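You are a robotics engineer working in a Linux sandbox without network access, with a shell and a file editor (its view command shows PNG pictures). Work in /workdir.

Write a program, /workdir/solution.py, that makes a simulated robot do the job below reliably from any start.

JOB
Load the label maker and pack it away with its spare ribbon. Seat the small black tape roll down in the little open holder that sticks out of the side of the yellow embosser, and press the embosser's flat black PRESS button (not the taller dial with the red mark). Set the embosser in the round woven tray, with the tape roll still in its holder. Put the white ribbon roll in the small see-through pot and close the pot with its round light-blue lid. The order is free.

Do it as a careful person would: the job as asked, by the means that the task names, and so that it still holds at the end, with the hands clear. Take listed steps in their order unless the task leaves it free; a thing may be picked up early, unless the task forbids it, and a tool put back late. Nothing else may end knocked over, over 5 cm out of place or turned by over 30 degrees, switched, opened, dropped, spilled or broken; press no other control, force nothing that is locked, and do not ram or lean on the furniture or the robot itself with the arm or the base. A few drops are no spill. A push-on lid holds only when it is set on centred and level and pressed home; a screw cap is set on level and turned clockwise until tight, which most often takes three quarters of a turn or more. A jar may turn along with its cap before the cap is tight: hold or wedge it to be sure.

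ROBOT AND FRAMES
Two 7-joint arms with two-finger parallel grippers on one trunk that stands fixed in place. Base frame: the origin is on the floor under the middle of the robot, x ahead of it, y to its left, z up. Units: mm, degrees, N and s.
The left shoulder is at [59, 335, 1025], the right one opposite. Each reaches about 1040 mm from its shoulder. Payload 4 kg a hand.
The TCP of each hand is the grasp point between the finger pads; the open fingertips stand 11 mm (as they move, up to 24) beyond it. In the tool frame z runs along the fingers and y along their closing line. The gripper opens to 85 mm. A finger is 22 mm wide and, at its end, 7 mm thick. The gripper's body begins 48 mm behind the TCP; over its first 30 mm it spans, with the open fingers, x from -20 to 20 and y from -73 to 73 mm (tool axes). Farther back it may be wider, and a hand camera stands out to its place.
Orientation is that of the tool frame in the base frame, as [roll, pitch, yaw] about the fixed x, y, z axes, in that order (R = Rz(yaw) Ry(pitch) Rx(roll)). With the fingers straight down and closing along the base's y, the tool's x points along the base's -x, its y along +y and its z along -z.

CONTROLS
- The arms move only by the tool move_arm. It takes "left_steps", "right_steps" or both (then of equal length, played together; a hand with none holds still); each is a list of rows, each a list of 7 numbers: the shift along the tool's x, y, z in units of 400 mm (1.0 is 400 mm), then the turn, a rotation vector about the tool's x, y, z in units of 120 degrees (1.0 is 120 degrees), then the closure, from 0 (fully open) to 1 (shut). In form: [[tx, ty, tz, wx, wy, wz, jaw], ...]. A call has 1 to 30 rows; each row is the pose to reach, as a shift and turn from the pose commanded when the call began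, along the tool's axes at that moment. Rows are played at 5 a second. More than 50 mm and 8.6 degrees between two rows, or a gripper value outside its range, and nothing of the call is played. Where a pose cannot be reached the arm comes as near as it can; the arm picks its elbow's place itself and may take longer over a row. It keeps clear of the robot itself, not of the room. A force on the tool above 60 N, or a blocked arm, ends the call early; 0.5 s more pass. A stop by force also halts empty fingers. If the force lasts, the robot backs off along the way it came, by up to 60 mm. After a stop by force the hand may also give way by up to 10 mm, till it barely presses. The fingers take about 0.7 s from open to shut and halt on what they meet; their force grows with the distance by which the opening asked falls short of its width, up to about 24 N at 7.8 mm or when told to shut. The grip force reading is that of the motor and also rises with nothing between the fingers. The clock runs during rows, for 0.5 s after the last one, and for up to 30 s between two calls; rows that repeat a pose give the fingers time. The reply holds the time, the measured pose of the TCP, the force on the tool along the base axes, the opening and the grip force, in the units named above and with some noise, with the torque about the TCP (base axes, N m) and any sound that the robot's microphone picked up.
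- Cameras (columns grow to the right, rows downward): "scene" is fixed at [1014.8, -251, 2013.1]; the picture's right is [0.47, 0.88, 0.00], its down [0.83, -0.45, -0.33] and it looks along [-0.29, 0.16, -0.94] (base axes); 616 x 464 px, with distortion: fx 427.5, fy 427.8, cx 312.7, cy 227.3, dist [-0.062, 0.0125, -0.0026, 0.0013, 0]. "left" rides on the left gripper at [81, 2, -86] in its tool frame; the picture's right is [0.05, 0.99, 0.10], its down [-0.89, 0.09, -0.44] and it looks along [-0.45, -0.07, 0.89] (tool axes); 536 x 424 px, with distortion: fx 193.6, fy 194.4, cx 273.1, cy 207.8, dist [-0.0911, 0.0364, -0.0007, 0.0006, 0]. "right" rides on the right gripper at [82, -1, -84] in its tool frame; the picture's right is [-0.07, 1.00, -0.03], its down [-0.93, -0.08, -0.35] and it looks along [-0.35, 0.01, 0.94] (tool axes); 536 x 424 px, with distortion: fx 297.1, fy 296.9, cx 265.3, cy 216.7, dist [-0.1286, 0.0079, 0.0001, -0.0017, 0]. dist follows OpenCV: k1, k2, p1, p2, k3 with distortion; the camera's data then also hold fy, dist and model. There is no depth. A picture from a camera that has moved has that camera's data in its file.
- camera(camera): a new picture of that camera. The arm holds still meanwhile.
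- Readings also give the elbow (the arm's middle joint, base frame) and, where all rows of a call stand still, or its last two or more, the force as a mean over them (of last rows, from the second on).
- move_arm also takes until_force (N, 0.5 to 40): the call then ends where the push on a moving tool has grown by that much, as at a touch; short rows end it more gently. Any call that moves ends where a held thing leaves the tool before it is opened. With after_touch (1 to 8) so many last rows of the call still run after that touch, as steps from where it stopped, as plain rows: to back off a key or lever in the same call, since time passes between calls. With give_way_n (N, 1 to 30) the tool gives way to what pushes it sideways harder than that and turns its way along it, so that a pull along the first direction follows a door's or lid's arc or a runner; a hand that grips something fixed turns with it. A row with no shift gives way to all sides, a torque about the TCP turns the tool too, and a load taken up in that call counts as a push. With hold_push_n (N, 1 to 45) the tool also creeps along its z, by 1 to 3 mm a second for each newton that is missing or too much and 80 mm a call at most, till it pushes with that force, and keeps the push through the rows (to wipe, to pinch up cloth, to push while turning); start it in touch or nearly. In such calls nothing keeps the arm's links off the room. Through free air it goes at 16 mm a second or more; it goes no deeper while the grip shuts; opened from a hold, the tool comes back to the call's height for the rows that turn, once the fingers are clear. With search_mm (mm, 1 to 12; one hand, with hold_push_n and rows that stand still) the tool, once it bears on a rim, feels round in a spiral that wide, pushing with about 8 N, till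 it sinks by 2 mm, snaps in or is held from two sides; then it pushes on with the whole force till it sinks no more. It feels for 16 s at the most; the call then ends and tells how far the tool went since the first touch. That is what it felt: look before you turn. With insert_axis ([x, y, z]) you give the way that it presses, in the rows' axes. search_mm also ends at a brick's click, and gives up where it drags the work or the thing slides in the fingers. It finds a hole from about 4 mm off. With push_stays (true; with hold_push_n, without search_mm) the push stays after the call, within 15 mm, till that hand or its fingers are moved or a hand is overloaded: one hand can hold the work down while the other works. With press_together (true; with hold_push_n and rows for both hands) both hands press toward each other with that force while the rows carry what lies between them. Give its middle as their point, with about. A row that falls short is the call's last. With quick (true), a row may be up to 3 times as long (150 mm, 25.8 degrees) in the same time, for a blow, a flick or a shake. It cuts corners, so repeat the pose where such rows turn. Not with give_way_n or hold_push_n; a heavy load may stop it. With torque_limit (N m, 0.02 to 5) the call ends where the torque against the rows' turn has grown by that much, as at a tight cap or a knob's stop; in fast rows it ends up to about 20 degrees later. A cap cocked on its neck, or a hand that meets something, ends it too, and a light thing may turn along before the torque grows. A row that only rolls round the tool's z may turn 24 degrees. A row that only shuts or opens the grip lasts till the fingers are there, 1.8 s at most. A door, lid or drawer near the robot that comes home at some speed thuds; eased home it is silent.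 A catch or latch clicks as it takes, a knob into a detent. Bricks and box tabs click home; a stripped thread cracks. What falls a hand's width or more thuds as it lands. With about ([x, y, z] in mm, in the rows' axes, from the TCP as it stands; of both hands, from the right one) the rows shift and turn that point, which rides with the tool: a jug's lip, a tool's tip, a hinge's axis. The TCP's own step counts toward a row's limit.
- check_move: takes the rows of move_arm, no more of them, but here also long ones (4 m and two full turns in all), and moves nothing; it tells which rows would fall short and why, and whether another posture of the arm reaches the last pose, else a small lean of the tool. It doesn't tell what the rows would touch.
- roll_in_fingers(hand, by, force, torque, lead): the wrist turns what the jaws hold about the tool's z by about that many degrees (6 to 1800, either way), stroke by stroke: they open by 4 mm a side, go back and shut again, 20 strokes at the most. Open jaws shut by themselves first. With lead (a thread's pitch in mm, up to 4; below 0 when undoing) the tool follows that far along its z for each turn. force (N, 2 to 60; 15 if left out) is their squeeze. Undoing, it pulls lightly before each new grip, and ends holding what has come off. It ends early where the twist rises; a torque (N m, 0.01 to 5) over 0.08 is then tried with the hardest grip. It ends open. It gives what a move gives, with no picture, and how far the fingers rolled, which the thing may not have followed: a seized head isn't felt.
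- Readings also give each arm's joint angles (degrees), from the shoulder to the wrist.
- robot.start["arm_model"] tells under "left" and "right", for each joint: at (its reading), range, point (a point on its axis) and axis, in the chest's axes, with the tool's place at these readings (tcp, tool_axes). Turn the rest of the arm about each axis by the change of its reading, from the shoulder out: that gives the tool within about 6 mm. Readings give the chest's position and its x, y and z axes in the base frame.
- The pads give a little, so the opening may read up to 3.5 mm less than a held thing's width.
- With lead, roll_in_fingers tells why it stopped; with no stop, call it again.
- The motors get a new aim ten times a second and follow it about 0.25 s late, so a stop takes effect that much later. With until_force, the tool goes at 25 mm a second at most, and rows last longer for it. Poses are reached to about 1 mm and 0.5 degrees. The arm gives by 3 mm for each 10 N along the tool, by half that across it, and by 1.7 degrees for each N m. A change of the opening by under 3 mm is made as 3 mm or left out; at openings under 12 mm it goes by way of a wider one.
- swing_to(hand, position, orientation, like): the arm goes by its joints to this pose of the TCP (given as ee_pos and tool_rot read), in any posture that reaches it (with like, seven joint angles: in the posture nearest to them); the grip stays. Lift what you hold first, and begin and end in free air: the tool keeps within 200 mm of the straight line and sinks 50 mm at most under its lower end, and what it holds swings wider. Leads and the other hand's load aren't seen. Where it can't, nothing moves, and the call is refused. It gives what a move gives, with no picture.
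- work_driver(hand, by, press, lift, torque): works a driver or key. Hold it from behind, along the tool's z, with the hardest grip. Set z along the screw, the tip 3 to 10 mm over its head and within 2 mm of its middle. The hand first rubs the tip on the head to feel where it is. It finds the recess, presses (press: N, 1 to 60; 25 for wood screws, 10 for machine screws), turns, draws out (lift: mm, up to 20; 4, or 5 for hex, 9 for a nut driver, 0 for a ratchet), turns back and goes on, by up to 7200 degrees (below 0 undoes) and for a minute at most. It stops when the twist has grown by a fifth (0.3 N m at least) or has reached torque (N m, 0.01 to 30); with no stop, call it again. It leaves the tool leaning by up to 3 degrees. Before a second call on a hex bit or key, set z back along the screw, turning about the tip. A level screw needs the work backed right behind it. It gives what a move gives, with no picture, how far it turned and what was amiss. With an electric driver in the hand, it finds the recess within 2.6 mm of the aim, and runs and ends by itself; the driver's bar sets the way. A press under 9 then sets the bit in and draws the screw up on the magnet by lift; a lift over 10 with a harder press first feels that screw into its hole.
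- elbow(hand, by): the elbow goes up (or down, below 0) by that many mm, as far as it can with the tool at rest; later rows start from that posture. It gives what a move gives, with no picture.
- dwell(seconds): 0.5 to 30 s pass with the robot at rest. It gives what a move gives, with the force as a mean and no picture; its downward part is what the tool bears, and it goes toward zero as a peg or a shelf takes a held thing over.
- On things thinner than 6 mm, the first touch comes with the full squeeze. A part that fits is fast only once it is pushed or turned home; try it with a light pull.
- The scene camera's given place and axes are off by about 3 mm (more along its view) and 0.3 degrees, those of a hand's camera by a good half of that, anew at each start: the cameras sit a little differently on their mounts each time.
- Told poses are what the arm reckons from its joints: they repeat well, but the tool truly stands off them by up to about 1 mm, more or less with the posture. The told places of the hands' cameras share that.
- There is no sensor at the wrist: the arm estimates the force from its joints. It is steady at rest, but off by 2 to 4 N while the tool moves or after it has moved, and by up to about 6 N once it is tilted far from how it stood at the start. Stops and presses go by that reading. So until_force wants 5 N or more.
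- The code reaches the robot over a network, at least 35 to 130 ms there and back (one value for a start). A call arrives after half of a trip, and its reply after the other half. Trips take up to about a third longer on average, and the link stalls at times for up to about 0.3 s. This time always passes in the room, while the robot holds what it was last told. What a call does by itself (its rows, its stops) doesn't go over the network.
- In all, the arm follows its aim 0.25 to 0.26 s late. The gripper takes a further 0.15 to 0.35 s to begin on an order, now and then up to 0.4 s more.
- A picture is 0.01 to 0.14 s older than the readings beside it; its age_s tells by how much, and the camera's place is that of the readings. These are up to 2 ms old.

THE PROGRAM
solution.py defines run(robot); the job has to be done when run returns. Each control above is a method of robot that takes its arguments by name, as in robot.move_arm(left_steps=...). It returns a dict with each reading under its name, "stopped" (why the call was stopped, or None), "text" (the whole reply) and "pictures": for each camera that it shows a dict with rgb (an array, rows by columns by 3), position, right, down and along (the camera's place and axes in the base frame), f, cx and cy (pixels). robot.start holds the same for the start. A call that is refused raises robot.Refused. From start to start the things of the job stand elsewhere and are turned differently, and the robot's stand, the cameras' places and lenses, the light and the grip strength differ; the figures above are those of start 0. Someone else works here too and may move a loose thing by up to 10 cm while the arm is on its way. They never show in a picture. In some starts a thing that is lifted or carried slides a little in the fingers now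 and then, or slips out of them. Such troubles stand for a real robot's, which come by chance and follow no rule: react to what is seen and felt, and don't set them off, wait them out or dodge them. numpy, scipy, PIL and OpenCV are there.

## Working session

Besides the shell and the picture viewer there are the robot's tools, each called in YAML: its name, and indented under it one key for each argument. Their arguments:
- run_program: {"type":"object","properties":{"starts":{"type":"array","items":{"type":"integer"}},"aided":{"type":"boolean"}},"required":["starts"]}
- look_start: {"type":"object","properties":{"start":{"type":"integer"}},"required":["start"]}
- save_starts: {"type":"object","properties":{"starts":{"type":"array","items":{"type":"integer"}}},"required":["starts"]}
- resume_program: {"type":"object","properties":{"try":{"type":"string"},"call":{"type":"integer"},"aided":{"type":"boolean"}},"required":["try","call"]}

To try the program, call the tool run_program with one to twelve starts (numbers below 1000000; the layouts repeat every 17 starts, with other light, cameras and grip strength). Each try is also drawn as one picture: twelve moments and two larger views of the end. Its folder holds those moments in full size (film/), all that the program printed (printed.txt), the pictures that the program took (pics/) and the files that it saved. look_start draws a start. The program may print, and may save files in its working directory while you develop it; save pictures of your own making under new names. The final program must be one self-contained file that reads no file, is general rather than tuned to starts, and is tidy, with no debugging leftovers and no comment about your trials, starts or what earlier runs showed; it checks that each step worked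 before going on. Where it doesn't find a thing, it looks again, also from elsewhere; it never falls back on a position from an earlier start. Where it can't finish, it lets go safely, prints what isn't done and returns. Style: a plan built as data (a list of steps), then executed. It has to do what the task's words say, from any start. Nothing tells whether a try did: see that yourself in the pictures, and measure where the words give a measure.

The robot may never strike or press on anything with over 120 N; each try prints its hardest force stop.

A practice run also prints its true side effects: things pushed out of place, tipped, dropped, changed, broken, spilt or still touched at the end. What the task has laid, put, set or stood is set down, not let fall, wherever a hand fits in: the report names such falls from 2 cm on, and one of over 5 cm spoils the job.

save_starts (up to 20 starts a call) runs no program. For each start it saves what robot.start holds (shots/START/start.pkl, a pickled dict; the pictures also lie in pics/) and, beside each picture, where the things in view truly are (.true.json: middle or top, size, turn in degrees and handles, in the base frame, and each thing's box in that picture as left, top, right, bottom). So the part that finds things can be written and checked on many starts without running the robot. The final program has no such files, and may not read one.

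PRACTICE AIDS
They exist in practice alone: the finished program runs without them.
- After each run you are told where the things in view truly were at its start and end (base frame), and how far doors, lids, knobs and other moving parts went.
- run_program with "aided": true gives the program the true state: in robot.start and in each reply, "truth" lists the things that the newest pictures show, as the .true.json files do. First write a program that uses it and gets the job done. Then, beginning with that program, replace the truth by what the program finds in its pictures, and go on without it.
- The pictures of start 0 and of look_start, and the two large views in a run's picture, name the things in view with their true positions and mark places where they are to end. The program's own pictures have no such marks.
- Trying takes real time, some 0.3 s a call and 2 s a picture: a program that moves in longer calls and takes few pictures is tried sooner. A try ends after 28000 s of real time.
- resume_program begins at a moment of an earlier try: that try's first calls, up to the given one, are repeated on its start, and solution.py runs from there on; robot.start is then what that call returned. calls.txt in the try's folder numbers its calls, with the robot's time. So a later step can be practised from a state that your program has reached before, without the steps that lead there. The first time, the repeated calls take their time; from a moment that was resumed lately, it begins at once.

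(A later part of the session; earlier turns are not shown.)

```bash
cd /workdir && cat src/c_rig.py src/d_plan.py
```

```text
# ---------------------------------------------------------------- moving

NEUTRAL = leaning(0, 25)
PARK = {"left": np.array([420.0, 520.0, 1080.0]), "right": np.array([420.0, -520.0, 1080.0])}
PARK_AXES, PARK_POSTURE = leaning(0, 5), [0, 15, 0, 90, 0, 75, 0]
ROWS_PER_CALL = 30


class Rig:
    """The two arms, moved in base coordinates."""

    def __init__(self, robot):
        self.robot = robot
        self.reply = robot.start
        self.reach = {hand: Reach(robot.start, hand) for hand in HANDS}
        self.aim = {hand: self.pose(hand) for hand in HANDS}
        self.jaws = {hand: min(85.0, self.gap(hand)) for hand in HANDS}
        self.mount = {hand: (robot.start["pictures"][hand]["position"] - position) @ axes
                      for hand, (position, axes) in self.aim.items()}
        self.camera_shift = dict.fromkeys(HANDS, 0.0)
        self.heard = ""

    def pose(self, hand):
        axes = Rotation.from_euler("xyz", self.reply[hand + "_tool_rot"], degrees=True).as_matrix()
        return np.array(self.reply[hand + "_ee_pos"], float), axes

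    def gap(self, hand):
        return float(self.reply[hand + "_finger_gap"])

    def give(self, hand):
        """How far a load has pushed the tool off its aim."""
        return self.pose(hand)[0] - self.aim[hand][0]

    def view(self, camera):
        """A new picture; that of a hand has the hand itself blanked out."""
        view = View(self.robot.camera(camera=camera)["pictures"][camera])
        if camera in HANDS:
            position, axes = self.pose(camera)
            view.position += self.camera_shift[camera] * view.axes[:, 2]
            gap = np.clip(self.gap(camera), 0, 85)
            skin, tip = hand_points(gap), tip_length(gap)
            for side in (-1, 1):
                for low, high in ((tip - 31, tip), (tip - 49, tip - 29), (-70, tip - 43)):
                    part = (side * skin[:, 1] >= 0) & (skin[:, 2] >= low) & (skin[:, 2] <= high)
                    view.hide(position + skin[part] @ axes.T)
        return view

    def is_wound_up(self, hand):
        """With the upper arm upright, two of its joints can creep against each other toward their ends."""
        angles = self.reply[hand + "_joint angles"]
        return angles[1] < -8 or max(abs(angles[0]), abs(angles[2])) > 105

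    def swing_home(self, hand):
        angles = Rotation.from_matrix(PARK_AXES).as_euler("xyz", degrees=True)
        self.reply = self.robot.swing_to(hand=hand, position=PARK[hand].tolist(),
                                         orientation=angles.tolist(), like=PARK_POSTURE)
        self.aim[hand] = self.pose(hand) if self.reply["stopped"] else (PARK[hand], PARK_AXES)

    def play(self, paths, **options):
        """Play a list of poses for each hand given; True if all were reached."""
        count = len(next(iter(paths.values())))
        for first in range(0, count, ROWS_PER_CALL):
            rows = {}
            for hand, path in paths.items():
                origin, frame = self.aim[hand]
                part = path[first:first + ROWS_PER_CALL]
                rows[hand + "_steps"] = [
                    np.r_[(position - origin) @ frame / 400,
                          Rotation.from_matrix(frame.T @ axes).as_rotvec(degrees=True) / 120,
                          np.clip(1 - self.jaws[hand] / 85, 0, 1)].tolist() for position, axes in part]
                self.aim[hand] = part[-1]
            self.reply = self.robot.move_arm(**rows, **options)
            self.heard += "".join(line for line in self.reply["text"].splitlines() if line.startswith("heard"))
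            if self.reply["stopped"] or "out of reach" in self.reply["text"]:
                for hand in paths:
                    position, axes = self.pose(hand)
                    asked = self.aim[hand][1]
                    kept = Rotation.from_matrix(axes.T @ asked).magnitude() < np.radians(1.5)
                    self.aim[hand] = position, asked if kept else axes
                return False
        return True

    def route(self, hand, position, axes, count):
        """A straight way there, with the camera never turning through the wrist's far side."""
        origin, frame = self.aim[hand]
        first, last = (Rotation.from_matrix(NEUTRAL.T @ r).as_rotvec() for r in (frame, axes))
        path = []
        for share in np.arange(1, count) / count:
            point = origin + share * (position - origin)
            turned = NEUTRAL @ Rotation.from_rotvec(first + share * (last - first)).as_matrix()
            path.append((point, self.reach[hand].eased(point, turned, spare=-2.0)))
        return path + [(position, axes)]

    def move_all(self, goals, step=35.0, hold=0, **options):
        """Move hands together to (position, axes), by about `step` mm a row."""
        count = max(1, *(int(np.ceil(norm(goal[0] - self.aim[hand][0]) / step)) for hand, goal in goals.items()))
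        while True:
            paths = {hand: self.route(hand, *goal, count) for hand, goal in goals.items()}
            turns = [Rotation.from_matrix([axes for _, axes in [self.aim[hand]] + path])
                     for hand, path in paths.items()]
            widest = np.degrees(max((r[:-1].inv() * r[1:]).magnitude().max() for r in turns))
            if widest <= 7.5:
                return self.play({hand: path + path[-1:] * hold for hand, path in paths.items()}, **options)
            if count > 400:
                raise Setback("a pose lies out of reach")
            count = int(np.ceil(count * widest / 7.0))

    def move(self, hand, position, axes=None, **options):
        return self.move_all({hand: (position, self.aim[hand][1] if axes is None else axes)}, **options)

    def shift(self, hand, by, **options):
        return self.move(hand, self.aim[hand][0] + by, **options)

    def set_jaws(self, hand, gap):
        self.jaws[hand] = gap
        self.play({hand: [self.aim[hand]] * 3})

    def lower(self, hand, position, axes=None, step=4.0, force=6.0):
        """Feel the way down to a position; gives how far above it a touch, felt twice, ended that."""
        short = np.inf
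        while not self.move(hand, position, axes, step=step, hold=2, until_force=force):
            before, short = short, self.aim[hand][0][2] - position[2]
            if before - short < 1.5:
                return short
        return 0.0


# ---------------------------------------------------------------- choosing poses

LEANS = np.arange(3, 49, 3)
LEAN_AXES = np.array([leaning(0, lean) for lean in LEANS])
HOVER = 68.0
GRIP_HEIGHT = {"tape": 4.0, "ribbon": 11.0, "lid": 2.0}
OPENING = {"tape": 46.0, "ribbon": 49.0, "lid": 84.0}
RELEASE = {"tape": 40.0, "ribbon": 43.0, "lid": 82.0}
GOES_TO = {"tape": "embosser", "ribbon": "pot", "lid": "pot"}
PRESS_OFFSET = np.array([10.0, 0.0, -tip_length(0)])
CARRY_LIFT, TURN_LIFT = 66.0, 14.0
STAND_OFF, SQUEEZE = 7.0, 12.0
LADEN_MARGIN = 8.0  # at full stretch an arm sinks under the embosser's weight

Grasp = namedtuple("Grasp", "cost hand lean axes")
Carry = namedtuple("Carry", "cost goal holds lift")


def strain(margin, room):
    """What a pose costs for lying near the arm's limits or near other things."""
    return np.maximum(0.5 * np.maximum(25 - margin, 0) + 5 * np.maximum(-margin, 0),
                      np.maximum(12 - room, 0) + 5 * np.maximum(2 - room, 0))


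def without(things, *names):
    return {name: place for name, place in things.items() if name not in names}


def grip_offset(name, lean):
    """From a thing's foot to the TCP that holds it, in tool axes; the fingers' lowest corner sets the height."""
    behind = np.clip(2 / np.tan(np.radians(lean)), 5, 11)
    corner = np.array([-behind, 0.0, GRIP_HEIGHT[name]])
    return corner @ leaning(0, lean) + [11.0, 0.0, -tip_length(2 * RADIUS[name] - 1)]


def destination(name, things):
    """Where the foot of a small thing is to end."""
    if name == "tape":
        return things["embosser"].point(HOLDER_AT, HOLDER_FLOOR)
    return things["pot"].foot + (POT_FLOOR if name == "ribbon" else LID_SEAT) * UP


def entrance(name, things):
    """The middle of the rim that a small thing has to pass; the fingers fit into neither holder nor pot."""
    if name == "tape":
        return things["embosser"].point(HOLDER_AT, HOLDER_RIM)
    return things["pot"].foot + HEIGHT["pot"] * UP


def best_by_lean(reach, point, offsets, azimuths, gap, others, extra=0.0):
    """For each lean, the least cost of working at a point, and the tool axes that have it."""
    axes = np.array([turn_z(azimuth) for azimuth in azimuths]) @ LEAN_AXES[:, None]
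    position = point + np.einsum("laij,lj->lai", axes, offsets)
    margin = np.minimum(reach.margin(position, axes), reach.margin(position + 50 * UP, axes) + 15)
    room = clearance(position[:, :, None] + hand_points(gap) @ axes.swapaxes(-1, -2), others)
    costs = strain(margin, room) + 0.04 * np.abs(wrap(azimuths - reach.azimuth(point))) + extra
    return costs.min(1), axes[np.arange(len(LEANS)), costs.argmin(1)]


def any_azimuth(reach, point):
    return reach.azimuth(point) + np.arange(-100, 101, 10)


def pick_options(reach, name, things, bare):
    foot = things[name].foot
    azimuths = any_azimuth(reach, foot)
    across = np.array([heading(azimuth + 90) for azimuth in azimuths])
    spots = np.outer([-1, 1], OPENING[name] / 2 + np.array([8, 22])).ravel()
    clutter = 0.4 * np.maximum(12 - bare.at(foot + spots[:, None, None] * across), 0).sum(0)
    offsets = [grip_offset(name, lean) for lean in LEANS]
    others = {other: place for other, place in without(things, name).items() if apart(place.foot, foot) > 20}
    return best_by_lean(reach, foot, offsets, azimuths, OPENING[name], others, clutter - clutter.min())


def put_options(reach, name, things):
    foot = destination(name, things)
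    offsets = [grip_offset(name, lean) for lean in LEANS]
    others = without(things, name, GOES_TO[name])
    if name != "tape":
        foot = things["pot"].foot + (LID_SEAT - GRIP_HEIGHT[name]) * UP
        azimuths = any_azimuth(reach, foot)
        front = min(place.foot[0] for place in things.values())
        overhang = np.maximum(front - foot[0] + 80 * np.cos(np.radians(azimuths)), 0)  # on the way in
        return best_by_lean(reach, foot, offsets, azimuths, RELEASE[name], others, 0.08 * overhang)
    skews = np.tile([-14, -7, 0, 7, 14], 2)
    azimuths = things["embosser"].yaw + np.repeat([0, 180], 5) + skews
    others["body"] = things["embosser"]
    extra = 0.1 * np.abs(skews) + np.repeat([12, 0], 5)  # from over the body, the hand hides the embosser
    return best_by_lean(reach, foot + 5 * UP, offsets, azimuths, RELEASE[name], others, extra)


def cheapest(options):
    """The best grasp, given each hand's costs and tool axes by lean."""
    return min((Grasp(cost + lean, hand, lean, frame) for hand, (costs, frames) in options.items()
                for cost, lean, frame in zip(costs, LEANS, frames)), key=lambda grasp: grasp.cost)


def plan_grasp(reaches, name, things, bare):
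    """A hand and a lean that serve both where the thing is and where it goes, so that it stays level."""
    options = {}
    for hand, reach in reaches.items():
        costs, frames = pick_options(reach, name, things, bare)
        options[hand] = costs + put_options(reach, name, things)[0], frames
    return cheapest(options)


def plan_press(reaches, point, others):
    offsets = np.tile(PRESS_OFFSET, (len(LEANS), 1))
    return cheapest({hand: best_by_lean(reach, point, offsets, any_azimuth(reach, point), 0.0, others)
                     for hand, reach in reaches.items()})


def wall_holds(normal):
    """Poses in which shut fingers lay an edge flat on one wall of the embosser, in its own frame."""
    along = np.cross(UP, normal)
    wall = normal * (np.abs(normal[:2]) @ BODY_HALF)
    positions, frames, costs = [], [], []
    for outward in np.radians(np.arange(12, 55, 6)):
        for sideways in np.radians(np.arange(-60, 61, 5)):
            z = -np.sin(outward) * normal - np.cos(outward) * (np.cos(sideways) * UP + np.sin(sideways) * along)
            edge_line = unit(np.cross(normal, z))
            inward = np.cross(edge_line, z)
            for x, depth, half_edge in ((edge_line, 7.5, 11), (-edge_line, 7.5, 11), (inward, 11, 7.5)):
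                corner = max(24.0, 2 * depth * inward[2] + (HOLDER_RIM + 3 if normal[0] > 0.5 else 10))
                height = corner + half_edge * abs(edge_line[2])
                positions.append(wall + height * UP - depth * inward - tip_length(0) * z)
                frames.append(np.column_stack([x, np.cross(z, x), z]))
                costs.append(11 - half_edge + 1.5 * (corner - 24) + 4 * max(0, corner - 30))
    positions, frames, skin = np.array(positions), np.array(frames), hand_points(0.0)
    points = positions[:, None] + skin @ frames.transpose(0, 2, 1)
    own_room = clearance(points[:, skin[:, 2] < tip_length(0) - 20], {"embosser": Place(np.zeros(3))})
    own_side = (points @ normal).min(-1)
    return positions, frames, points, costs + 5 * np.maximum(3 - own_room, 0) + 2 * np.maximum(16 - own_side, 0)


def footprint(embosser, height=0.0):
    corners = [(x, y) for x in (-1, 0, 1) for y in np.linspace(-1, 1, 7)]
    points = np.vstack([corners * (BODY_HALF - 3), HOLDER_AT + np.array(corners) * HOLDER_HALF])
    return np.array([embosser.point(point, height) for point in points])


def in_tray(things):
    return apart(footprint(things["embosser"]), things["tray"].foot).max() < TRAY_FLOOR_RADIUS + 10


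def best_carry(reaches, things, walls, goals, lift):
    """The best of the goals, with the two opposite walls and the hold on each that get the embosser there."""
    source, others = things["embosser"], without(things, "embosser")

    def rate(reach, place, normal, positions, frames, points):
        turn = turn_z(place.yaw)
        position, axes = place.foot + (positions - SQUEEZE * normal) @ turn.T, turn @ frames
        margin = np.minimum(reach.margin(position, axes), reach.margin(position + lift * UP, axes)) - LADEN_MARGIN
        near = {name: other for name, other in others.items() if apart(other.foot, place.foot) < 200 + RADIUS[name]}
        return strain(margin, clearance(place.foot + (points + STAND_OFF * normal) @ turn.T, near))

    best = Carry(np.inf, None, None, lift)
    for quarter in walls:
        if heading(source.yaw + quarter)[1] < 0.3:
            continue
        choices = {}
        for hand, side in zip(HANDS, (quarter, (quarter + 180) % 360)):
            *shape, costs = walls[side]
            at_source = rate(reaches[hand], source, heading(side), *shape)
            keep = np.argsort(costs + at_source)[:70]
            choices[hand] = [part[keep] for part in shape], costs[keep], at_source[keep], heading(side)
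        least = sum((costs + at_source).min() for _, costs, at_source, _ in choices.values())
        for goal, total in sorted(goals, key=lambda item: item[1]):
            if heading(goal.yaw + quarter)[1] < 0.2 or total + least >= best.cost:
                continue
            holds = {}
            for hand, (shape, costs, at_source, normal) in choices.items():
                costs = costs + np.maximum(at_source, rate(reaches[hand], goal, normal, *shape))
                total += costs.min() + 0.02 * abs(wrap(goal.yaw - source.yaw))
                holds[hand] = shape[0][costs.argmin()], shape[1][costs.argmin()], normal
            if total < best.cost:
                best = Carry(total, goal, holds, lift)
    return best


def tray_goals(reaches, things, bare):
    """Places for the embosser in the tray, each with the cost of seating the tape roll there."""
    tray = things["tray"].foot
    reach = min(reaches.values(), key=lambda arm: apart(arm.shoulder, tray))
    fetch = LEANS + (pick_options(reach, "tape", without(things, "embosser"), bare)[0] if "tape" in things else 0)
    goals = []
    for yaw in range(-180, 180, 10):
        for offset in [20 * heading(way) for way in range(90, 271, 45)] + [38 * heading(way) for way in (115, 160, 225)]:
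            goal = Place(tray + TRAY_FLOOR * UP + offset - turn_z(yaw) @ [6.0, 3.0, 0.0], yaw)
            if apart(footprint(goal), tray).max() < TRAY_FLOOR_RADIUS - 4:
                seat = fetch + put_options(reach, "tape", {"embosser": goal, "tray": things["tray"]})[0]
                goals.append((goal, 0.6 * min(seat.min() - fetch.min(), 90)))
    return goals


def plan_carry(reaches, things, bare):
    """The way into the tray; where that is awkward, a turn on the counter that makes it easy."""
    source = things["embosser"]
    walls = {quarter: wall_holds(heading(quarter)) for quarter in (0, 90, 180, 270)}
    goals = tray_goals(reaches, things, bare)
    best = best_carry(reaches, things, walls, goals, TURN_LIFT if in_tray(things) else CARRY_LIFT)
    if best.cost < 35 or in_tray(things):
        return best
    nearer = np.clip(things["tray"].foot[0] - source.foot[0], -60, 40)
    away = 40 * np.sign(source.foot[1] - things["tray"].foot[1])
    for turn in (-70, -50, -30, 30, 50, 70):
        stops = [Place(source.foot + [x, y, 0], wrap(source.yaw + turn)) for x in (0, nearer) for y in (0, away)]
        rooms = [clearance(footprint(stop, 8.0), without(things, "embosser")) for stop in stops]
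        stops = [(stop, 0.1 * max(60 - room, 0)) for stop, room in zip(stops, rooms) if room > 10]
        first = best_carry(reaches, things, walls, stops, 2 * TURN_LIFT)
        if first.cost + 10 < best.cost:
            second = best_carry(reaches, {**things, "embosser": first.goal}, walls, goals, CARRY_LIFT)
            cost = max(first.cost, second.cost) + 0.2 * min(first.cost, second.cost) + 5
            if cost < best.cost:
                best = first._replace(cost=cost)
    return best
```

```bash
cd /workdir && cat src/e_job.py src/f_run.py
```

```text
# ---------------------------------------------------------------- the job

USUAL_COUNTER_HEIGHT = 900.0  # only where the search by touch begins
TRAVEL_HEIGHT = 125.0
HARDEST_PRESS = 47.0
THINGS = ("tray", "embosser", "lid", "pot", "tape", "ribbon")
LOOKOUTS = [("left", (620, 330)), ("left", (760, 300)), ("left", (760, 100)), ("left", (600, 100)),
            ("right", (600, -100)), ("right", (760, -100)), ("right", (780, -330)), ("right", (640, -330))]

# The lid's way onto the pot: how far ahead of it, how deep its low edge is under the rim, and its tilt.
HOOKING = [(0, -6, 0), (-7, -4, 9), (-7, 2.9, 9), (4, 2.9, 9), (9, 3.3, 0)]

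Hold = namedtuple("Hold", "hand name grasp position foot view")


class Job:
    """What is known of the things, and the actions that change it."""

    def __init__(self, robot):
        self.rig = Rig(robot)
        self.floor, self.floor_felt = USUAL_COUNTER_HEIGHT, False
        self.things = {}
        self.scene_places = {}
        self.scene_error = np.zeros(3)
        self.trued = set()
        self.mirages = []
        self.bare = None
        self.held = None
        self.clicked = self.hooked = self.snapped = False

    # Getting about

    def rise(self):
        """Lift every hand that is among the things straight up."""
        goals = {}
        for hand, (position, axes) in self.rig.aim.items():
            top = at_height(position, self.floor + TRAVEL_HEIGHT)
            if position[2] < top[2] - 15:
                goals[hand] = top, self.rig.reach[hand].eased(top, axes)
        if goals:
            self.rig.move_all(goals, step=18)

    def park(self, hands=HANDS):
        self.rise()
        goals = {hand: (PARK[hand], PARK_AXES) for hand in hands if norm(self.rig.aim[hand][0] - PARK[hand]) > 20}
        reached = not goals or self.rig.move_all(goals)
        for hand in hands:
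            if not reached or self.rig.is_wound_up(hand):
                self.rig.swing_home(hand)

    def make_way_for(self, hand):
        self.park([other for other in HANDS if other != hand or self.rig.is_wound_up(hand)])

    def get_ready(self):
        for hand in HANDS:
            self.rig.swing_home(hand)

    def is_ready(self):
        return all(norm(self.rig.pose(hand)[0] - PARK[hand]) < 20 for hand in HANDS)

    def go(self, hand, position, axes, **options):
        if not self.rig.move(hand, position, self.rig.reach[hand].eased(position, axes), **options):
            raise Setback(self.rig.reply["stopped"] or f"the {hand} arm fell short of a pose")

    def look_at(self, hand, point, axes, slant=6.0, height=TRAVEL_HEIGHT):
        """A picture that has the point in front of the fingers, `slant` degrees off the tool's own direction."""
        self.make_way_for(hand)
        position, leant = point, axes
        for _ in range(3):
            sight = leant @ [-np.sin(np.radians(slant)), 0.0, np.cos(np.radians(slant))]
            position = point - leant @ self.rig.mount[hand]
            position = position + sight * (self.floor + height - position[2]) / sight[2]
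            leant = self.rig.reach[hand].eased(position, leant)
        self.go(hand, position, leant)
        return self.rig.view(hand)

    # Finding things

    def support(self, name, point):
        """The height of what a thing would rest on at a point."""
        tray, embosser, pot = (self.things.get(other) for other in ("tray", "embosser", "pot"))
        heights = [self.floor + (LID_SEAT if name == "lid" and self.hooked else 0.0)]
        if tray and name != "tray" and apart(point, tray.foot) < TRAY_FLOOR_RADIUS + 8:
            heights.append(self.floor + TRAY_FLOOR)
        if embosser and name in GOES_TO:
            local = embosser.local(point)[:2]
            if np.all(np.abs(local) < BODY_HALF):
                heights.append(embosser.foot[2] + HEIGHT["embosser"])
            elif np.all(np.abs(local - HOLDER_AT) < HOLDER_HALF):
                heights.append(embosser.foot[2] + (HOLDER_FLOOR if norm(local - HOLDER_AT) < 5 else HOLDER_RIM - 3))
        if pot and name in GOES_TO and apart(point, pot.foot) < RADIUS["pot"] - 3:
            heights.append(pot.foot[2] + (LID_SEAT if name == "lid" else POT_FLOOR))
        return max(heights)

    def recognise(self, view, name, area, level, expected=None):
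        """The likeliest place of a thing in a view, set down on what lies under it; None if it isn't seen."""
        best, highest = None, 0.0
        for place, likeness in sightings(view, name, area, level, expected):
            top = place.foot + HEIGHT[name] * UP
            if name in SCORES and "embosser" in self.things:
                knobs = [self.things["embosser"].point(*knob) for knob in ((BUTTON_AT, BUTTON_TOP), (DIAL_AT, DIAL_TOP))]
                if any(apart(view.at_level(knob, top[2]), top) < 26 for knob in knobs):
                    continue
            if expected:
                likeness /= 1 + apart(place.foot, expected.foot) / 100
            likeness /= 3 ** sum(other == name and apart(spot_, top) < 25 for other, spot_ in self.mirages)
            if likeness > highest:
                z = self.support(name, top)
                best, highest = Place(at_height(view.at_level(top, z + HEIGHT[name]), z), place.yaw), likeness
        pot = self.things.get("pot")
        if best is None and name == "ribbon" and pot and pot_is_filled(view, pot):
            return Place(pot.foot + POT_FLOOR * UP)
        return best

    def note(self, name, place):
        """Remember a thing's place; what has been put into it goes along."""
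        riders = [small for small, target in GOES_TO.items() if target == name and self.is_placed(small)]
        self.things[name] = place
        for small in riders:
            self.things[small] = Place(destination(small, self.things))

    def survey(self):
        """With the arms drawn back, bring all places up to date from the scene camera."""
        self.park()
        view = self.rig.view("scene")
        view.position += self.scene_error
        for name in THINGS:
            known = self.things.get(name)
            if self.is_placed(name) or (name == "pot" and self.hooked):
                continue
            if known and self.recognise(view, name, around(known.foot, 20), known.foot[2]):
                continue
            place = self.recognise(view, name, WORK_AREA, self.floor)
            if place:
                self.note(name, place)
                self.scene_places[name] = place
        self.bare = BareCounter(view, self.floor, self.things)

    def where(self, name):
        """A thing's place; one that isn't known is sought with the scene camera, then with the hands' cameras."""
        if name not in self.things:
            self.survey()
        over_pot = [("left", self.things["pot"].foot)] if "pot" in self.things else []
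        for hand, point in over_pot + LOOKOUTS:
            if name in self.things:
                break
            point = at_height(point, self.floor)
            view = self.look_at(hand, point, leaning(self.rig.reach[hand].azimuth(point), 20), slant=15, height=200)
            place = self.recognise(view, name, around(point, 190), self.floor)
            if place:
                self.things[name] = place
        if name not in self.things:
            raise Setback(f"the {name} is nowhere to be seen")
        return self.things[name]

    def update(self, view, name):
        """Take a thing's place from a hand's picture; gives how far off the former one was."""
        former = self.things[name]
        place = self.recognise(view, name, around(former.foot, 110), former.foot[2], former)
        if place is None:
            self.mirages.append((name, self.things.pop(name).foot))
            raise Setback(f"the {name} is not where it was")
        self.note(name, place)
        return apart(place.foot, former.foot) + abs(wrap(place.yaw - former.yaw))

    def inspect(self, name, height=TRAVEL_HEIGHT):
        """Look at a thing from above with the nearer hand."""
        for _ in range(3):
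            point = self.where(name).foot
            hand = min(HANDS, key=lambda hand: apart(self.rig.reach[hand].shoulder, point))
            self.rig.jaws[hand] = 85.0
            axes = leaning(self.rig.reach[hand].azimuth(point), 15)
            if self.update(self.look_at(hand, point, axes, 15, height), name) < 35:
                return
        raise Setback(f"the {name} doesn't stay put")

    def free_spot(self, reach, near):
        """A bare piece of the counter within easy reach."""
        points = at_height(np.zeros(2), self.floor) + self.bare.points * [1, 1, 0]
        room = np.minimum(self.bare.room, clearance(points[:, :, None], self.things) - 5)
        if "tray" in self.things:
            room = np.minimum(room, apart(points, self.things["tray"].foot) - RADIUS["tray"] - 5)
        merit = (np.minimum(room, 45) - 0.02 * apart(points, near)
                 - 0.15 * np.maximum(apart(points, reach.shoulder) - 720, 0))
        return points[np.unravel_index(merit.argmax(), merit.shape)]

    def feel_counter(self):
        hand = "left"
        reach = self.rig.reach[hand]
        point = self.free_spot(reach, reach.shoulder)
        axes = plan_press({hand: reach}, point, self.things).axes
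        touching = point + axes @ PRESS_OFFSET
        self.rig.jaws[hand] = 0.0
        self.go(hand, touching + 90 * UP, axes)
        early = self.rig.lower(hand, touching + 20 * UP, axes, step=8)
        short = self.rig.lower(hand, touching - 30 * UP, step=3) if not early else 0
        if not 8 < short < 50:
            raise Setback("the counter was not felt")
        self.floor += self.rig.pose(hand)[0][2] - touching[2] - 0.5
        self.floor_felt = True
        self.things = {}

    def true_up_camera(self, hand):
        """A hand's camera sits off mostly along its view; two looks at a roll from different sides tell how far."""
        reach = self.rig.reach[hand]
        rolls = [name for name in ("ribbon", "tape") if name in self.things] or ["ribbon"]
        name = min(rolls, key=lambda roll: apart(self.where(roll).foot, reach.shoulder))
        axes = leaning(reach.azimuth(self.things[name].foot), 22)
        self.rig.jaws[hand] = 85.0
        tops, drifts = [], []
        for slant in (2, 36):
            view = self.look_at(hand, self.things[name].foot, axes, slant)
            self.update(view, name)
            tops.append(self.things[name].foot + HEIGHT[name] * UP)
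            along, ray = view.axes[:, 2], tops[-1] - view.position
            drifts.append(along - ray * along[2] / ray[2])
        mismatch, slope = tops[0] - tops[1], drifts[1] - drifts[0]
        shift = mismatch @ slope / (slope @ slope)
        if abs(shift) > 18 or norm(mismatch - shift * slope) > 2:
            raise Setback(f"two looks at the {name} disagree")
        self.rig.camera_shift[hand] += shift
        self.trued.add(hand)

    # The embosser

    def carry_embosser(self):
        """It is wider than the jaws open, so both hands press it between their shut fingers."""
        self.inspect("tray", height=190)
        self.inspect("embosser")
        self.correct_scene("embosser")
        for _ in range(3):
            if in_tray(self.things):
                return
            carry = plan_carry(self.rig.reach, self.things, self.bare)
            if carry.goal is None:
                raise Setback("there is no way to hold the embosser")
            self.flank_embosser(carry)
            self.move_embosser(carry)
            self.inspect("embosser")

    def correct_scene(self, name):
        """A thing seen from close by tells the scene camera's offset, which all its other places share."""
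        error = (self.things[name].foot - self.scene_places.get(name, self.things[name]).foot) * [1, 1, 0]
        if norm(error) < 20:
            self.scene_error += error
            for other, place in self.scene_places.items():
                if self.things.get(other) is place:
                    self.things[other] = Place(place.foot + error, place.yaw)
        self.scene_places = {}

    @staticmethod
    def hold_poses(carry, place, off):
        turn = turn_z(place.yaw)
        return {hand: (place.foot + turn @ (position + off * normal), turn @ axes)
                for hand, (position, axes, normal) in carry.holds.items()}

    def flank_embosser(self, carry):
        """Bring the hands down on either side of it, looking on the way that it is still there."""
        rig, place = self.rig, self.things["embosser"]
        self.rise()
        rig.jaws = dict.fromkeys(HANDS, 0.0)
        for off, up in ((60, 95), (STAND_OFF, CARRY_LIFT), (STAND_OFF, 38), (STAND_OFF, 0)):
            poses = {hand: (position, rig.reach[hand].eased(position, axes, spare=0))
                     for hand, (position, axes) in self.hold_poses(carry, place.raised(up), off).items()}
            paces = [dict(step=35)] if up >= CARRY_LIFT else [dict(step=step, until_force=8) for step in (6, 3)]
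            if not any(rig.move_all(poses, **pace) for pace in paces):
                raise Setback("the hands didn't get beside the embosser")
            if off == STAND_OFF and not any(stands_at(rig.view(hand), "embosser", place, 9) for hand in HANDS[::-1]):
                raise Setback("the embosser is no longer under the hands")

    def squeeze(self, carry, place):
        """How far the embosser keeps each hand off its aim."""
        return np.mean([self.rig.give(hand) @ turn_z(place.yaw) @ hold[2] for hand, hold in carry.holds.items()])

    def bear(self, carry, sag, start, end):
        """Move the embosser in short stages, making up for each arm's sag so that it stays level; gives where it got."""
        rig, place, turn = self.rig, start, wrap(end.yaw - start.yaw)
        count = int(max(norm(end.foot - start.foot) / 50, abs(turn) / 10)) + 1
        for share in np.arange(1, count + 1) / count:
            stage = Place(start.foot + share * (end.foot - start.foot), start.yaw + share * turn)
            poses = self.hold_poses(carry, stage, -SQUEEZE)
            if not rig.move_all({hand: (at + sag[hand] * UP, axes) for hand, (at, axes) in poses.items()}, step=10):
                return place
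            if self.squeeze(carry, stage) < SQUEEZE / 3:
                raise Setback("the embosser slipped from between the hands")
            for hand, (at, _) in poses.items():
                sag[hand] += 0.5 * (at[2] - rig.pose(hand)[0][2])
            place = stage
        return end

    def move_embosser(self, carry):
        rig, source, goal = self.rig, self.things.pop("embosser"), carry.goal
        rig.move_all(self.hold_poses(carry, source, -SQUEEZE), step=2.5, hold=1)
        excess = self.squeeze(carry, source) - SQUEEZE
        if abs(excess) > SQUEEZE / 2:
            rig.move_all(self.hold_poses(carry, source, STAND_OFF + max(excess, 0)), step=5)
            raise Setback("the embosser is not between the hands")
        bear = partial(self.bear, carry, dict.fromkeys(HANDS, 0.0))
        step_up = goal.foot[2] - source.foot[2]
        lifted, above = source.raised(carry.lift), goal.raised(carry.lift - step_up)
        place = bear(source, lifted)
        if place is lifted:
            place = bear(lifted, above)
        if place is not above or (step_up > 0 and not self.tray_is_under(above)):
            place, goal = bear(place, lifted), source
        bear(place, goal.raised(12))
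        rig.move_all(self.hold_poses(carry, goal.raised(-1), -SQUEEZE), step=3, hold=1)
        rig.move_all(self.hold_poses(carry, goal.raised(1), STAND_OFF - 2), step=3)
        rig.move_all(self.hold_poses(carry, goal.raised(50), STAND_OFF), step=12)
        self.things["embosser"] = goal
        if goal is source:
            raise Setback("the embosser had to be set back")

    def tray_is_under(self, embosser):
        view = self.rig.view("right")
        view.hide(np.vstack([footprint(embosser), footprint(embosser, HEIGHT["embosser"])]))
        seen, share = fit_at_height(view, "tray", self.things["tray"], showing=0.35)
        return share > 0.62 and apart(seen.foot, self.things["tray"].foot) < 9

    def embosser_in_tray(self):
        return {"tray", "embosser"} <= set(self.things) and in_tray(self.things)

    # The small things

    def is_placed(self, name):
        if name == "lid":
            return self.hooked
        if name not in GOES_TO or not {name, GOES_TO[name]} <= set(self.things):
            return False
        return apart(self.things[name].foot, destination(name, self.things)) < (5.0 if name == "tape" else 18.0)

    def pick_up(self, name):
        if self.is_placed(name):
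            return
        rig = self.rig
        for _ in range(3):
            self.where(GOES_TO[name])
            point = self.where(name).foot + HEIGHT[name] * UP
            _, hand, lean, axes = grasp = plan_grasp(rig.reach, name, self.things, self.bare)
            rig.jaws[hand] = OPENING[name]
            if self.update(self.look_at(hand, point, axes), name) < 15:
                break
        if self.is_placed(name):
            return
        place = self.things[name]
        position = place.foot + axes @ grip_offset(name, lean)
        self.go(hand, position + max(self.floor + HOVER - place.foot[2], 25) * UP, axes)
        if rig.lower(hand, position, axes, step=6, force=7) > 3:
            raise Setback(f"something is in the way at the {name}")
        view = rig.view(hand)
        if not stands_at(view, name, place):
            raise Setback(f"the {name} is not between the fingers")
        self.held = Hold(hand, name, grasp, rig.pose(hand)[0], self.things.pop(name).foot, view)
        rig.set_jaws(hand, 0.0)
        self.check_grip()

    def still_holds(self):
        """Whether the jaws stand at the held thing's width; if not, they are opened."""
        hold = self.held
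        if hold and abs(self.rig.gap(hold.hand) - 2 * RADIUS[hold.name]) > 5:
            self.held = None
            self.rig.set_jaws(hold.hand, OPENING[hold.name])
        return self.held is not None

    def check_grip(self):
        name = self.held.name
        if not self.still_holds():
            raise Setback(f"the {name} is not in the fingers")

    def held_offset(self, view):
        """From the held thing's foot to the TCP, in tool axes, as a view shows it; it is blanked out there."""
        hold = self.held
        self.check_grip()
        moved = drift(hold.view, view.placed_like(hold.view), hold.name, hold.foot)
        if abs(moved @ heading(bearing(hold.grasp.axes[:, 0]))) > 3 or norm(moved) > 9:
            raise Setback(f"the {hold.name} has shifted in the fingers")
        offset = (hold.position - hold.foot - moved) @ hold.grasp.axes
        position, axes = self.rig.pose(hold.hand)
        rim = RADIUS[hold.name] * circle(16)
        view.hide(position + (np.vstack([rim, rim + HEIGHT[hold.name] * UP]) @ hold.grasp.axes - offset) @ axes.T)
        return offset

    def put_in_place(self, name):
        if not self.held:
            return
        rig, hand, grasp, target = self.rig, self.held.hand, self.held.grasp, GOES_TO[name]
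        for _ in range(3):
            cost, axes = (part[LEANS == grasp.lean][0] for part in put_options(rig.reach[hand], name, self.things))
            if cost > grasp.cost + 40:
                raise Setback(f"the {target} calls for another grasp")
            view = self.look_at(hand, entrance(name, self.things), axes)
            offset = self.held_offset(view)
            if self.update(view, target) < 15:
                break
        rim, goal = entrance(name, self.things), destination(name, self.things)
        aside = -35 * heading(bearing(axes[:, 0])) * (target == "pot")  # its rim shows best from here
        self.go(hand, at_height(rim, self.floor + HOVER) + aside + axes @ offset, axes, step=20)
        if rig.lower(hand, rim + 12 * UP + aside + axes @ offset, axes, step=6):
            raise Setback(f"the {name} met something on its way down")
        view = rig.view(hand)
        lead = axes @ self.held_offset(view) - rig.give(hand) * [1, 1, 0]
        if not stands_at(view, target, self.things[target]):
            raise Setback(f"the {target} is no longer under the {name}")
        rig.move(hand, rim + 10 * UP + lead, step=10)
        if name == "lid":
            self.hook_lid(hand, rim, lead)
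        elif rig.lower(hand, rim + (1 - GRIP_HEIGHT[name]) * UP + lead, step=2.5) > 2.5:
            raise Setback(f"the {name} met the rim")
        self.held = None
        self.things[name] = Place(goal)
        rig.set_jaws(hand, RELEASE[name])
        self.rise()
        rig.jaws[hand] = 85.0
        view = self.look_at(hand, rim, axes, slant=min(grasp.lean, 25))
        if name != "lid":
            self.update(view, target)
        self.update(view, name)

    def hook_lid(self, hand, rim, lead):
        """The lid fits too closely to go on straight: tilted, its low edge draws the light pot into line."""
        rig, axes = self.rig, self.rig.aim[hand][1]
        forward, side = heading(bearing(axes[:, 0])), axes[:, 1]
        if not 5 < rig.lower(hand, rim + 8 * side - 12 * UP + lead, step=2, force=5) < 19:
            raise Setback("the pot's rim was not felt under the lid")
        rim = at_height(rim, rig.pose(hand)[0][2] - lead[2])

        def pose(ahead, depth, tilt):
            turn = Rotation.from_rotvec(tilt * side, degrees=True).as_matrix()
            middle = rim + ahead * forward + (RADIUS["pot"] * np.sin(np.radians(tilt)) - depth) * UP
            return middle + turn @ lead, turn @ axes

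        rig.heard = ""
        rig.shift(hand, 6 * UP)
        rig.play({hand: [pose(*stage) for first, last in zip(HOOKING, HOOKING[1:])
                         for stage in np.linspace(first, last, 7)]})
        rig.lower(hand, rig.aim[hand][0] - 11 * UP, step=2, force=5)
        self.snapped = "snap" in rig.heard
        if not self.snapped and rig.pose(hand)[0][2] > rim[2] + lead[2] - 3.2:
            raise Setback("the lid didn't go over the pot's rim")
        rig.move(hand, *pose(0, 3.3, 0), step=2)
        self.hooked = True

    def set_aside(self):
        """Set the held thing down on a bare piece of the counter."""
        rig, hold = self.rig, self.held
        reach = rig.reach[hold.hand]
        self.things[hold.name] = place = Place(self.free_spot(reach, hold.foot))
        axes = pick_options(reach, hold.name, self.things, self.bare)[1][LEANS == hold.grasp.lean][0]
        position = place.foot + axes @ grip_offset(hold.name, hold.grasp.lean)
        self.make_way_for(hold.hand)
        self.go(hold.hand, at_height(position, self.floor + TRAVEL_HEIGHT), axes)
        rig.lower(hold.hand, position, axes, step=5)
        self.held = None
        rig.set_jaws(hold.hand, OPENING[hold.name])

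    # Pressing

    def press(self, name, locate, sound):
        """Push straight down on a point of a thing, harder and harder, to just past a sound; True if that is heard."""
        rig = self.rig
        others = without(self.things, "embosser", "tape") if name == "embosser" else without(self.things, "lid", "pot")
        for _ in range(3):
            point = locate(self.where(name))
            _, hand, _, axes = plan_press(rig.reach, point, others)
            rig.jaws[hand] = 85.0
            if self.update(self.look_at(hand, point, axes), name) < 15:
                break
        touching = locate(self.things[name]) + axes @ PRESS_OFFSET
        rig.jaws[hand] = 0.0
        self.go(hand, touching + 30 * UP, axes, step=15)
        if rig.lower(hand, touching + 4 * UP, axes, step=6):
            raise Setback(f"something stands above the {name}")
        rig.heard = ""
        for depth in range(5, 66, 4):
            home = sound in rig.heard
            if not rig.move(hand, touching - depth * UP, step=3) or home:
                break
            if norm(rig.reply[hand + "_wrist_force"]) > HARDEST_PRESS or rig.pose(hand)[0][2] < touching[2] - 8:
                break
        rig.move(hand, touching + 20 * UP, step=8)
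        return sound in rig.heard

    def press_button(self):
        self.clicked = self.press("embosser", lambda place: place.point(BUTTON_AT, BUTTON_TOP), "click")

    def press_lid(self):
        if not self.snapped:
            self.snapped = self.press("lid", lambda place: place.foot + HEIGHT["lid"] * UP, "snap")

    def let_go(self):
        self.rise()
        if self.held:
            self.rig.set_jaws(self.held.hand, 0.0)
        if self.still_holds():
            self.set_aside()
        self.park()


# ---------------------------------------------------------------- the plan

Step = namedtuple("Step", "outcome actions check needs")
ATTEMPTS = 6


def build_plan(job):
    """The steps: what each brings about, its actions, the check that it did, and the step that it builds on."""
    ready = Step("the arms are ready", [job.get_ready], job.is_ready, None)
    counter = Step("the counter's height is known", [job.survey, job.feel_counter, job.survey],
                   lambda: job.floor_felt, ready)
    cameras = [Step(f"the {hand} camera is trued up", [partial(job.true_up_camera, hand)],
                    partial(job.trued.issuperset, [hand]), counter) for hand in HANDS]
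    tray = Step("the embosser stands in the tray", [job.carry_embosser], job.embosser_in_tray, counter)
    tape = Step("the tape roll sits in its holder", [partial(job.pick_up, "tape"), partial(job.put_in_place, "tape")],
                partial(job.is_placed, "tape"), counter)
    button = Step("the PRESS button has been pressed", [job.press_button], lambda: job.clicked, tape)
    ribbon = Step("the ribbon roll lies in the pot",
                  [partial(job.pick_up, "ribbon"), partial(job.put_in_place, "ribbon")],
                  partial(job.is_placed, "ribbon"), counter)
    lid = Step("the pot is closed with its lid",
               [partial(job.pick_up, "lid"), partial(job.put_in_place, "lid"), job.press_lid],
               lambda: job.snapped, ribbon)
    return [ready, counter, *cameras, tray, tape, button, ribbon, lid]


def attempt(actions, troubles):
    try:
        for action in actions:
            action()
    except troubles as trouble:
        print(f"Setback: {trouble}")
        return False
    return True


def run(robot):
    job = Job(robot)
    troubles = (Setback, robot.Refused)
    plan = build_plan(job)
    done = []
    for step in plan:
        if step.needs is None or step.needs in done:
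            for count in range(ATTEMPTS):
                fresh_look = [job.let_go, job.survey] if count else []
                if attempt(fresh_look + step.actions, troubles) and step.check():
                    done.append(step)
                    break
            else:
                attempt([job.let_go], troubles)
    attempt([job.let_go, job.survey], troubles)
    for step in plan:
        print(f"{'Done' if step in done and step.check() else 'Not done'}: {step.outcome}")
```

```bash
cd /workdir && cat dev/aid.py dev/sum.sh dev/carry.sh dev/log.sh dev/t3.py dev/ed.py dev/pics.py; dev/build.sh dev
```

```text
# ======== development wrappers
import traceback, json as _json
np.set_printoptions(suppress=True, precision=1, linewidth=200)
NAMES={'embossing tape roll':'tape','ribbon roll':'ribbon','lid':'lid','weaning pot':'pot','seagrass tray':'tray','tape embosser':'embosser'}
RAW={};TRUE={};LOG=[];N=[0];JOB=[None]
def take_truth(t):
    RAW.clear()
    for x in t or []:
        n=NAMES.get(x['name'])
        if n:
            RAW[n]=x
            p=Place(at_height(x['centre'],x['foot_top_z'][0]),x['yaw'] if n=='embosser' else 0.)
            if n=='embosser': p=Place(p.point([-21.5,0]),p.yaw)
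            if n in TRUE and apart(TRUE[n].foot,p.foot)>3: print(f'      ~ {n} now {p.foot} (was {TRUE[n].foot}) tilt {x.get("tilt")}')
            TRUE[n]=p
class Spy:
    def __init__(s,r): s._r=r;s.start=r.start;s.Refused=r.Refused;take_truth(r.start.get('truth'))
    def __getattr__(s,k):
        f=getattr(s._r,k)
        def g(**kw):
            N[0]+=1;r=f(**kw)
            if k=='camera': take_truth(r.get('truth'));r['pictures'][kw['camera']]['id']=f"{N[0]:03d}_{kw['camera']}"
            else:
                x=[l[:150] for l in r['text'].split('\n') if not l.startswith(('left_','right_','time','chest','stopped','truth')) and 'joints allow' not in l and l.strip()]
                hs=[h for h in HANDS if h+'_steps' in kw]
                if r['stopped'] or any('heard' in l or 'reach' in l for l in x): print(f"    #{N[0]} t{r['time_s']}",(r['stopped'] or '')[:130],x,[(r[h+'_ee_pos'],r[h+'_wrist_force'],r[h+'_finger_gap']) for h in hs])
            return r
        return g
def wrapm(cls,name,after=None):
    f=getattr(cls,name)
    def g(self,*a,**k):
        if after is None: print(f"#{N[0]} t{self.rig.reply['time_s']} {name}",*[x for x in a if isinstance(x,str)])
        r=f(self,*a,**k)
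        if after: after(self,r,*a,**k)
        return r
    setattr(cls,name,g)
for m in ('survey','feel_counter','carry_embosser','move_embosser','pick_up','put_in_place','press','set_aside','inspect'):
    if hasattr(Job,m): wrapm(Job,m)
def _view(self,v,cam):
    LOG.append(dict(kind='view',id=v.picture['id'],gap=self.gap(cam) if cam in HANDS else 0,shift=self.camera_shift.get(cam,0),joints=self.reply[(cam if cam in HANDS else 'left')+'_joint angles'],pose=[x.tolist() for x in self.pose(cam if cam in HANDS else 'left')],true={k:[*p.foot,p.yaw,RAW.get(k,{}).get('tilt',-1)] for k,p in TRUE.items()}))
wrapm(Rig,'view',_view)
def _rec(self,r,view,name,area,level,expected=None):
    t=TRUE.get(name);LOG.append(dict(kind='rec',id=view.picture['id'],name=name,area=np.array(area).tolist(),level=float(level)))
    if r is None and 'scene' in view.picture['id'] and area[1][0]-area[0][0]<50: print('   ',view.picture['id'],name,'NOT SEEN at former place');return
    if r is None: print('   ',view.picture['id'],name,'NOT SEEN',t and t.foot);return
    l=max([x[1] for x in sightings(view,name,around(r.foot,20),level,expected)],default=0)
    print('   ',view.picture['id'],name,r.foot,f'{r.yaw:.1f} like {l:.2f}',*(['err',r.foot-t.foot,f'{wrap(r.yaw-t.yaw):.1f} tilt',RAW.get(name,{}).get('tilt')] if t else []))
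wrapm(Job,'recognise',_rec)
_ho=Job.held_offset
def _off(self,view):
    h=self.held;d=drift(h.view,view.placed_like(h.view),h.name,h.foot);p,A=self.rig.pose(h.hand)
    LOG.append(dict(kind='held',id=view.picture['id'],then=h.view.picture['id'],name=h.name,foot=h.foot.tolist()))
    print('   ',view.picture['id'],'held lean',h.grasp.lean,'gap',self.rig.gap(h.hand),'drift',d@turn_z(bearing(h.grasp.axes[:,0])),'offset',(h.position-h.foot-d)@h.grasp.axes,*(['true',(p-RAW[h.name]['centre'])@A+HEIGHT[h.name]/2*UP@h.grasp.axes,'tilt',RAW[h.name]['tilt']] if h.name in RAW else []))
    return _ho(self,view)
Job.held_offset=_off
_sa=stands_at
def stands_at(view,name,place,*a):
    f,sh=fit_at_height(view,name,place,showing=.18 if name=='embosser' else .45);print('   ',view.picture['id'],'stands_at',name,f.foot-place.foot,f'{sh:.2f}');return _sa(view,name,place,*a)
wrapm(Job,'true_up_camera',lambda s,r,h:print('    camera shift',h,round(s.rig.camera_shift[h],1)))
wrapm(Job,'squeeze',lambda s,r,c,p:print(f'    give {r:.1f}',[s.rig.give(h) for h in HANDS],'z err',np.array([s.rig.pose(h)[0][2]-q[0][2] for h,q in s.hold_poses(c,p,0).items()])))
wrapm(Job,'feel_counter',lambda s,r:print('    floor',round(s.floor,1),TRUE.get('tray') and TRUE['tray'].foot[2]))
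wrapm(Rig,'lower',lambda s,r,h,*a,**k:print(f'    lower short {r:.1f} give',s.give(h)))
wrapm(Rig,'swing_home',lambda s,r,h:print(f'    swing home {h} t',s.reply['time_s']))
_pc=plan_carry
def plan_carry(*a):
    c=_pc(*a);print(f'    carry cost {c.cost:.0f}',c.goal,c.lift);return c
_run=run
def run(robot):
    try: _run(Spy(robot))
    except Exception: print('CRASH',traceback.format_exc())
    _json.dump(LOG,open('log.json','w'),default=float);print('calls',N[0]);print(' '*2500)
ATTEMPTS=4
#!/bin/bash
for d in /workdir/runs/$1_start*; do r=$(basename $d); echo "== $r $(grep -c 'swing home' $d/printed.txt) swings"; /workdir/dev/log.sh $r | grep -E "Setback|Not done|CRASH|reach|blocked|thud|left the|slid" | cut -c1-200; done
#!/bin/bash
for d in /workdir/runs/$1_*; do echo -n "$(basename $d) "; grep "    give" $d/printed.txt | python -c "
import sys,re,numpy as np
g=np.array([[float(x) for x in re.findall(r'-?\d+\.\d*',l)] for l in sys.stdin])
print('squeeze',g[:,0].min(),g[:,0].max(),'zerr L',g[:,7].min(),'R',g[:,8].min(),'diff',np.abs(g[:,7]-g[:,8]).max().round(1),end=' ')"; grep "embosser now" $d/printed.txt | awk '{printf "%s ", $NF}'; grep -E "(tray|pot) now" $d/printed.txt | sed -e 's/ *~//' -e 's/tilt.*//' | tr '\n' ' ';  echo; done
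#!/bin/bash
sed -e 's/stopped in row \([0-9]*\) (\([a-z]*\) hand): the force on the tool changed by as much as was asked[^[]*/TOUCH row \1 \2 /' /workdir/runs/$1/printed.txt | grep -v '^ *$' | awk '!(/_scene/ && !/NOT SEEN/)' | cut -c1-${2:-230}
from lib import *
from grid import grid
ims=[]
for s in (list(map(int,sys.argv[1:])) or range(17)):
  st=start(s);T=truth(s);R={h:Reach(st,h) for h in HANDS};z0=T['tray'].foot[2]
  bare=BareCounter(View(st['pictures']['scene']),z0,T);ims.append(np.repeat(np.clip(bare.room*4+50*(bare.room>0),0,255).astype(np.uint8)[...,None],3,2))
  for it in range(3):
    t=time.time()
    sc,goal,holds,lift=plan_carry(R,T,bare);e=T['embosser']
    o=f"{s} {time.time()-t:.1f}s c{sc:.0f} yaw {e.yaw:.0f}>{goal.yaw:.0f} L{lift:.0f} r{apart(goal.foot,R['left'].shoulder):.0f}"
    for h,(p,A,n) in holds.items():
        o+=f" | n{bearing(n):.0f} lean {np.degrees(np.arccos(-A[2,2])):.0f} out {np.degrees(np.arcsin(-A[:,2]@n)):.0f} {'B' if abs(A[:,0]@n)>.01 else 'A'} h {(p+24*A[:,2])[2]:.0f}"
        for pl in (e,goal):
            Z=turn_z(pl.yaw);P=pl.foot+Z@p;Q=P-12*Z@n
            o+=f" m {R[h].margin(Q,Z@A):.0f}/{R[h].margin(Q+lift*UP,Z@A):.0f} c {clearance(P+7*Z@n+hand_points(0)@(Z@A).T,{k:v for k,v in T.items() if k!='embosser'}):.0f}"
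    print(o);T['embosser']=goal
    if in_tray(T): break
  o='     '
  for n in GOES_TO:
    g=plan_grasp(R,n,T,bare);c,A=put_options(R[g.hand],n,T);k=list(LEANS).index(g.lean)
    o+=f"{n}: {g.hand} lean {g.lean} cost {g.cost-g.lean:.0f} (put {c[k]:.0f}) az {bearing(g.axes[:,0]):.0f}>{bearing(A[k][:,0]):.0f}; ";T[n]=Place(destination(n,T))
  print(o)
grid(ims,6,'g.png')
def edit(p,*pairs):
    p='/workdir/'+p;s=open(p).read()
    for a,b in zip(pairs[::2],pairs[1::2]):
        assert s.count(a)==1,(s.count(a),a)
        s=s.replace(a,b)
    open(p,'w').write(s)
def between(p,a,b,new):
    p='/workdir/'+p;s=open(p).read();i=s.index(a);j=s.index(b,i)
    open(p,'w').write(s[:i]+new+s[j:])
import sys,json,glob,cv2,numpy as np
from grid import grid
def files(run):
    L=[x for x in json.load(open(f'/workdir/runs/{run}/log.json')) if x['kind']=='view']
    F=[f for f in sorted(glob.glob(f'/workdir/runs/{run}/pics/*.png')) if '/000_' not in f]
    return {x['id']:(f,x) for x,f in zip(L,F)}
if __name__=='__main__':
    cols=int(sys.argv[1]);sc=float(sys.argv[2]);ims=[]
    for a in sys.argv[3:]:
        if 'start' in a: F=files(a);run=a;continue
        k=[k for k in F if int(k.split('_')[0])==int(a)][0]
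        i=cv2.resize(cv2.imread(F[k][0]),None,fx=sc,fy=sc,interpolation=cv2.INTER_CUBIC if sc>1 else cv2.INTER_AREA)
        cv2.putText(i,run+' '+k,(3,15),0,.5,(0,255,0),1);ims.append(i)
    grid(ims,cols,'/workdir/dev/g.png')
1501 solution.py
```

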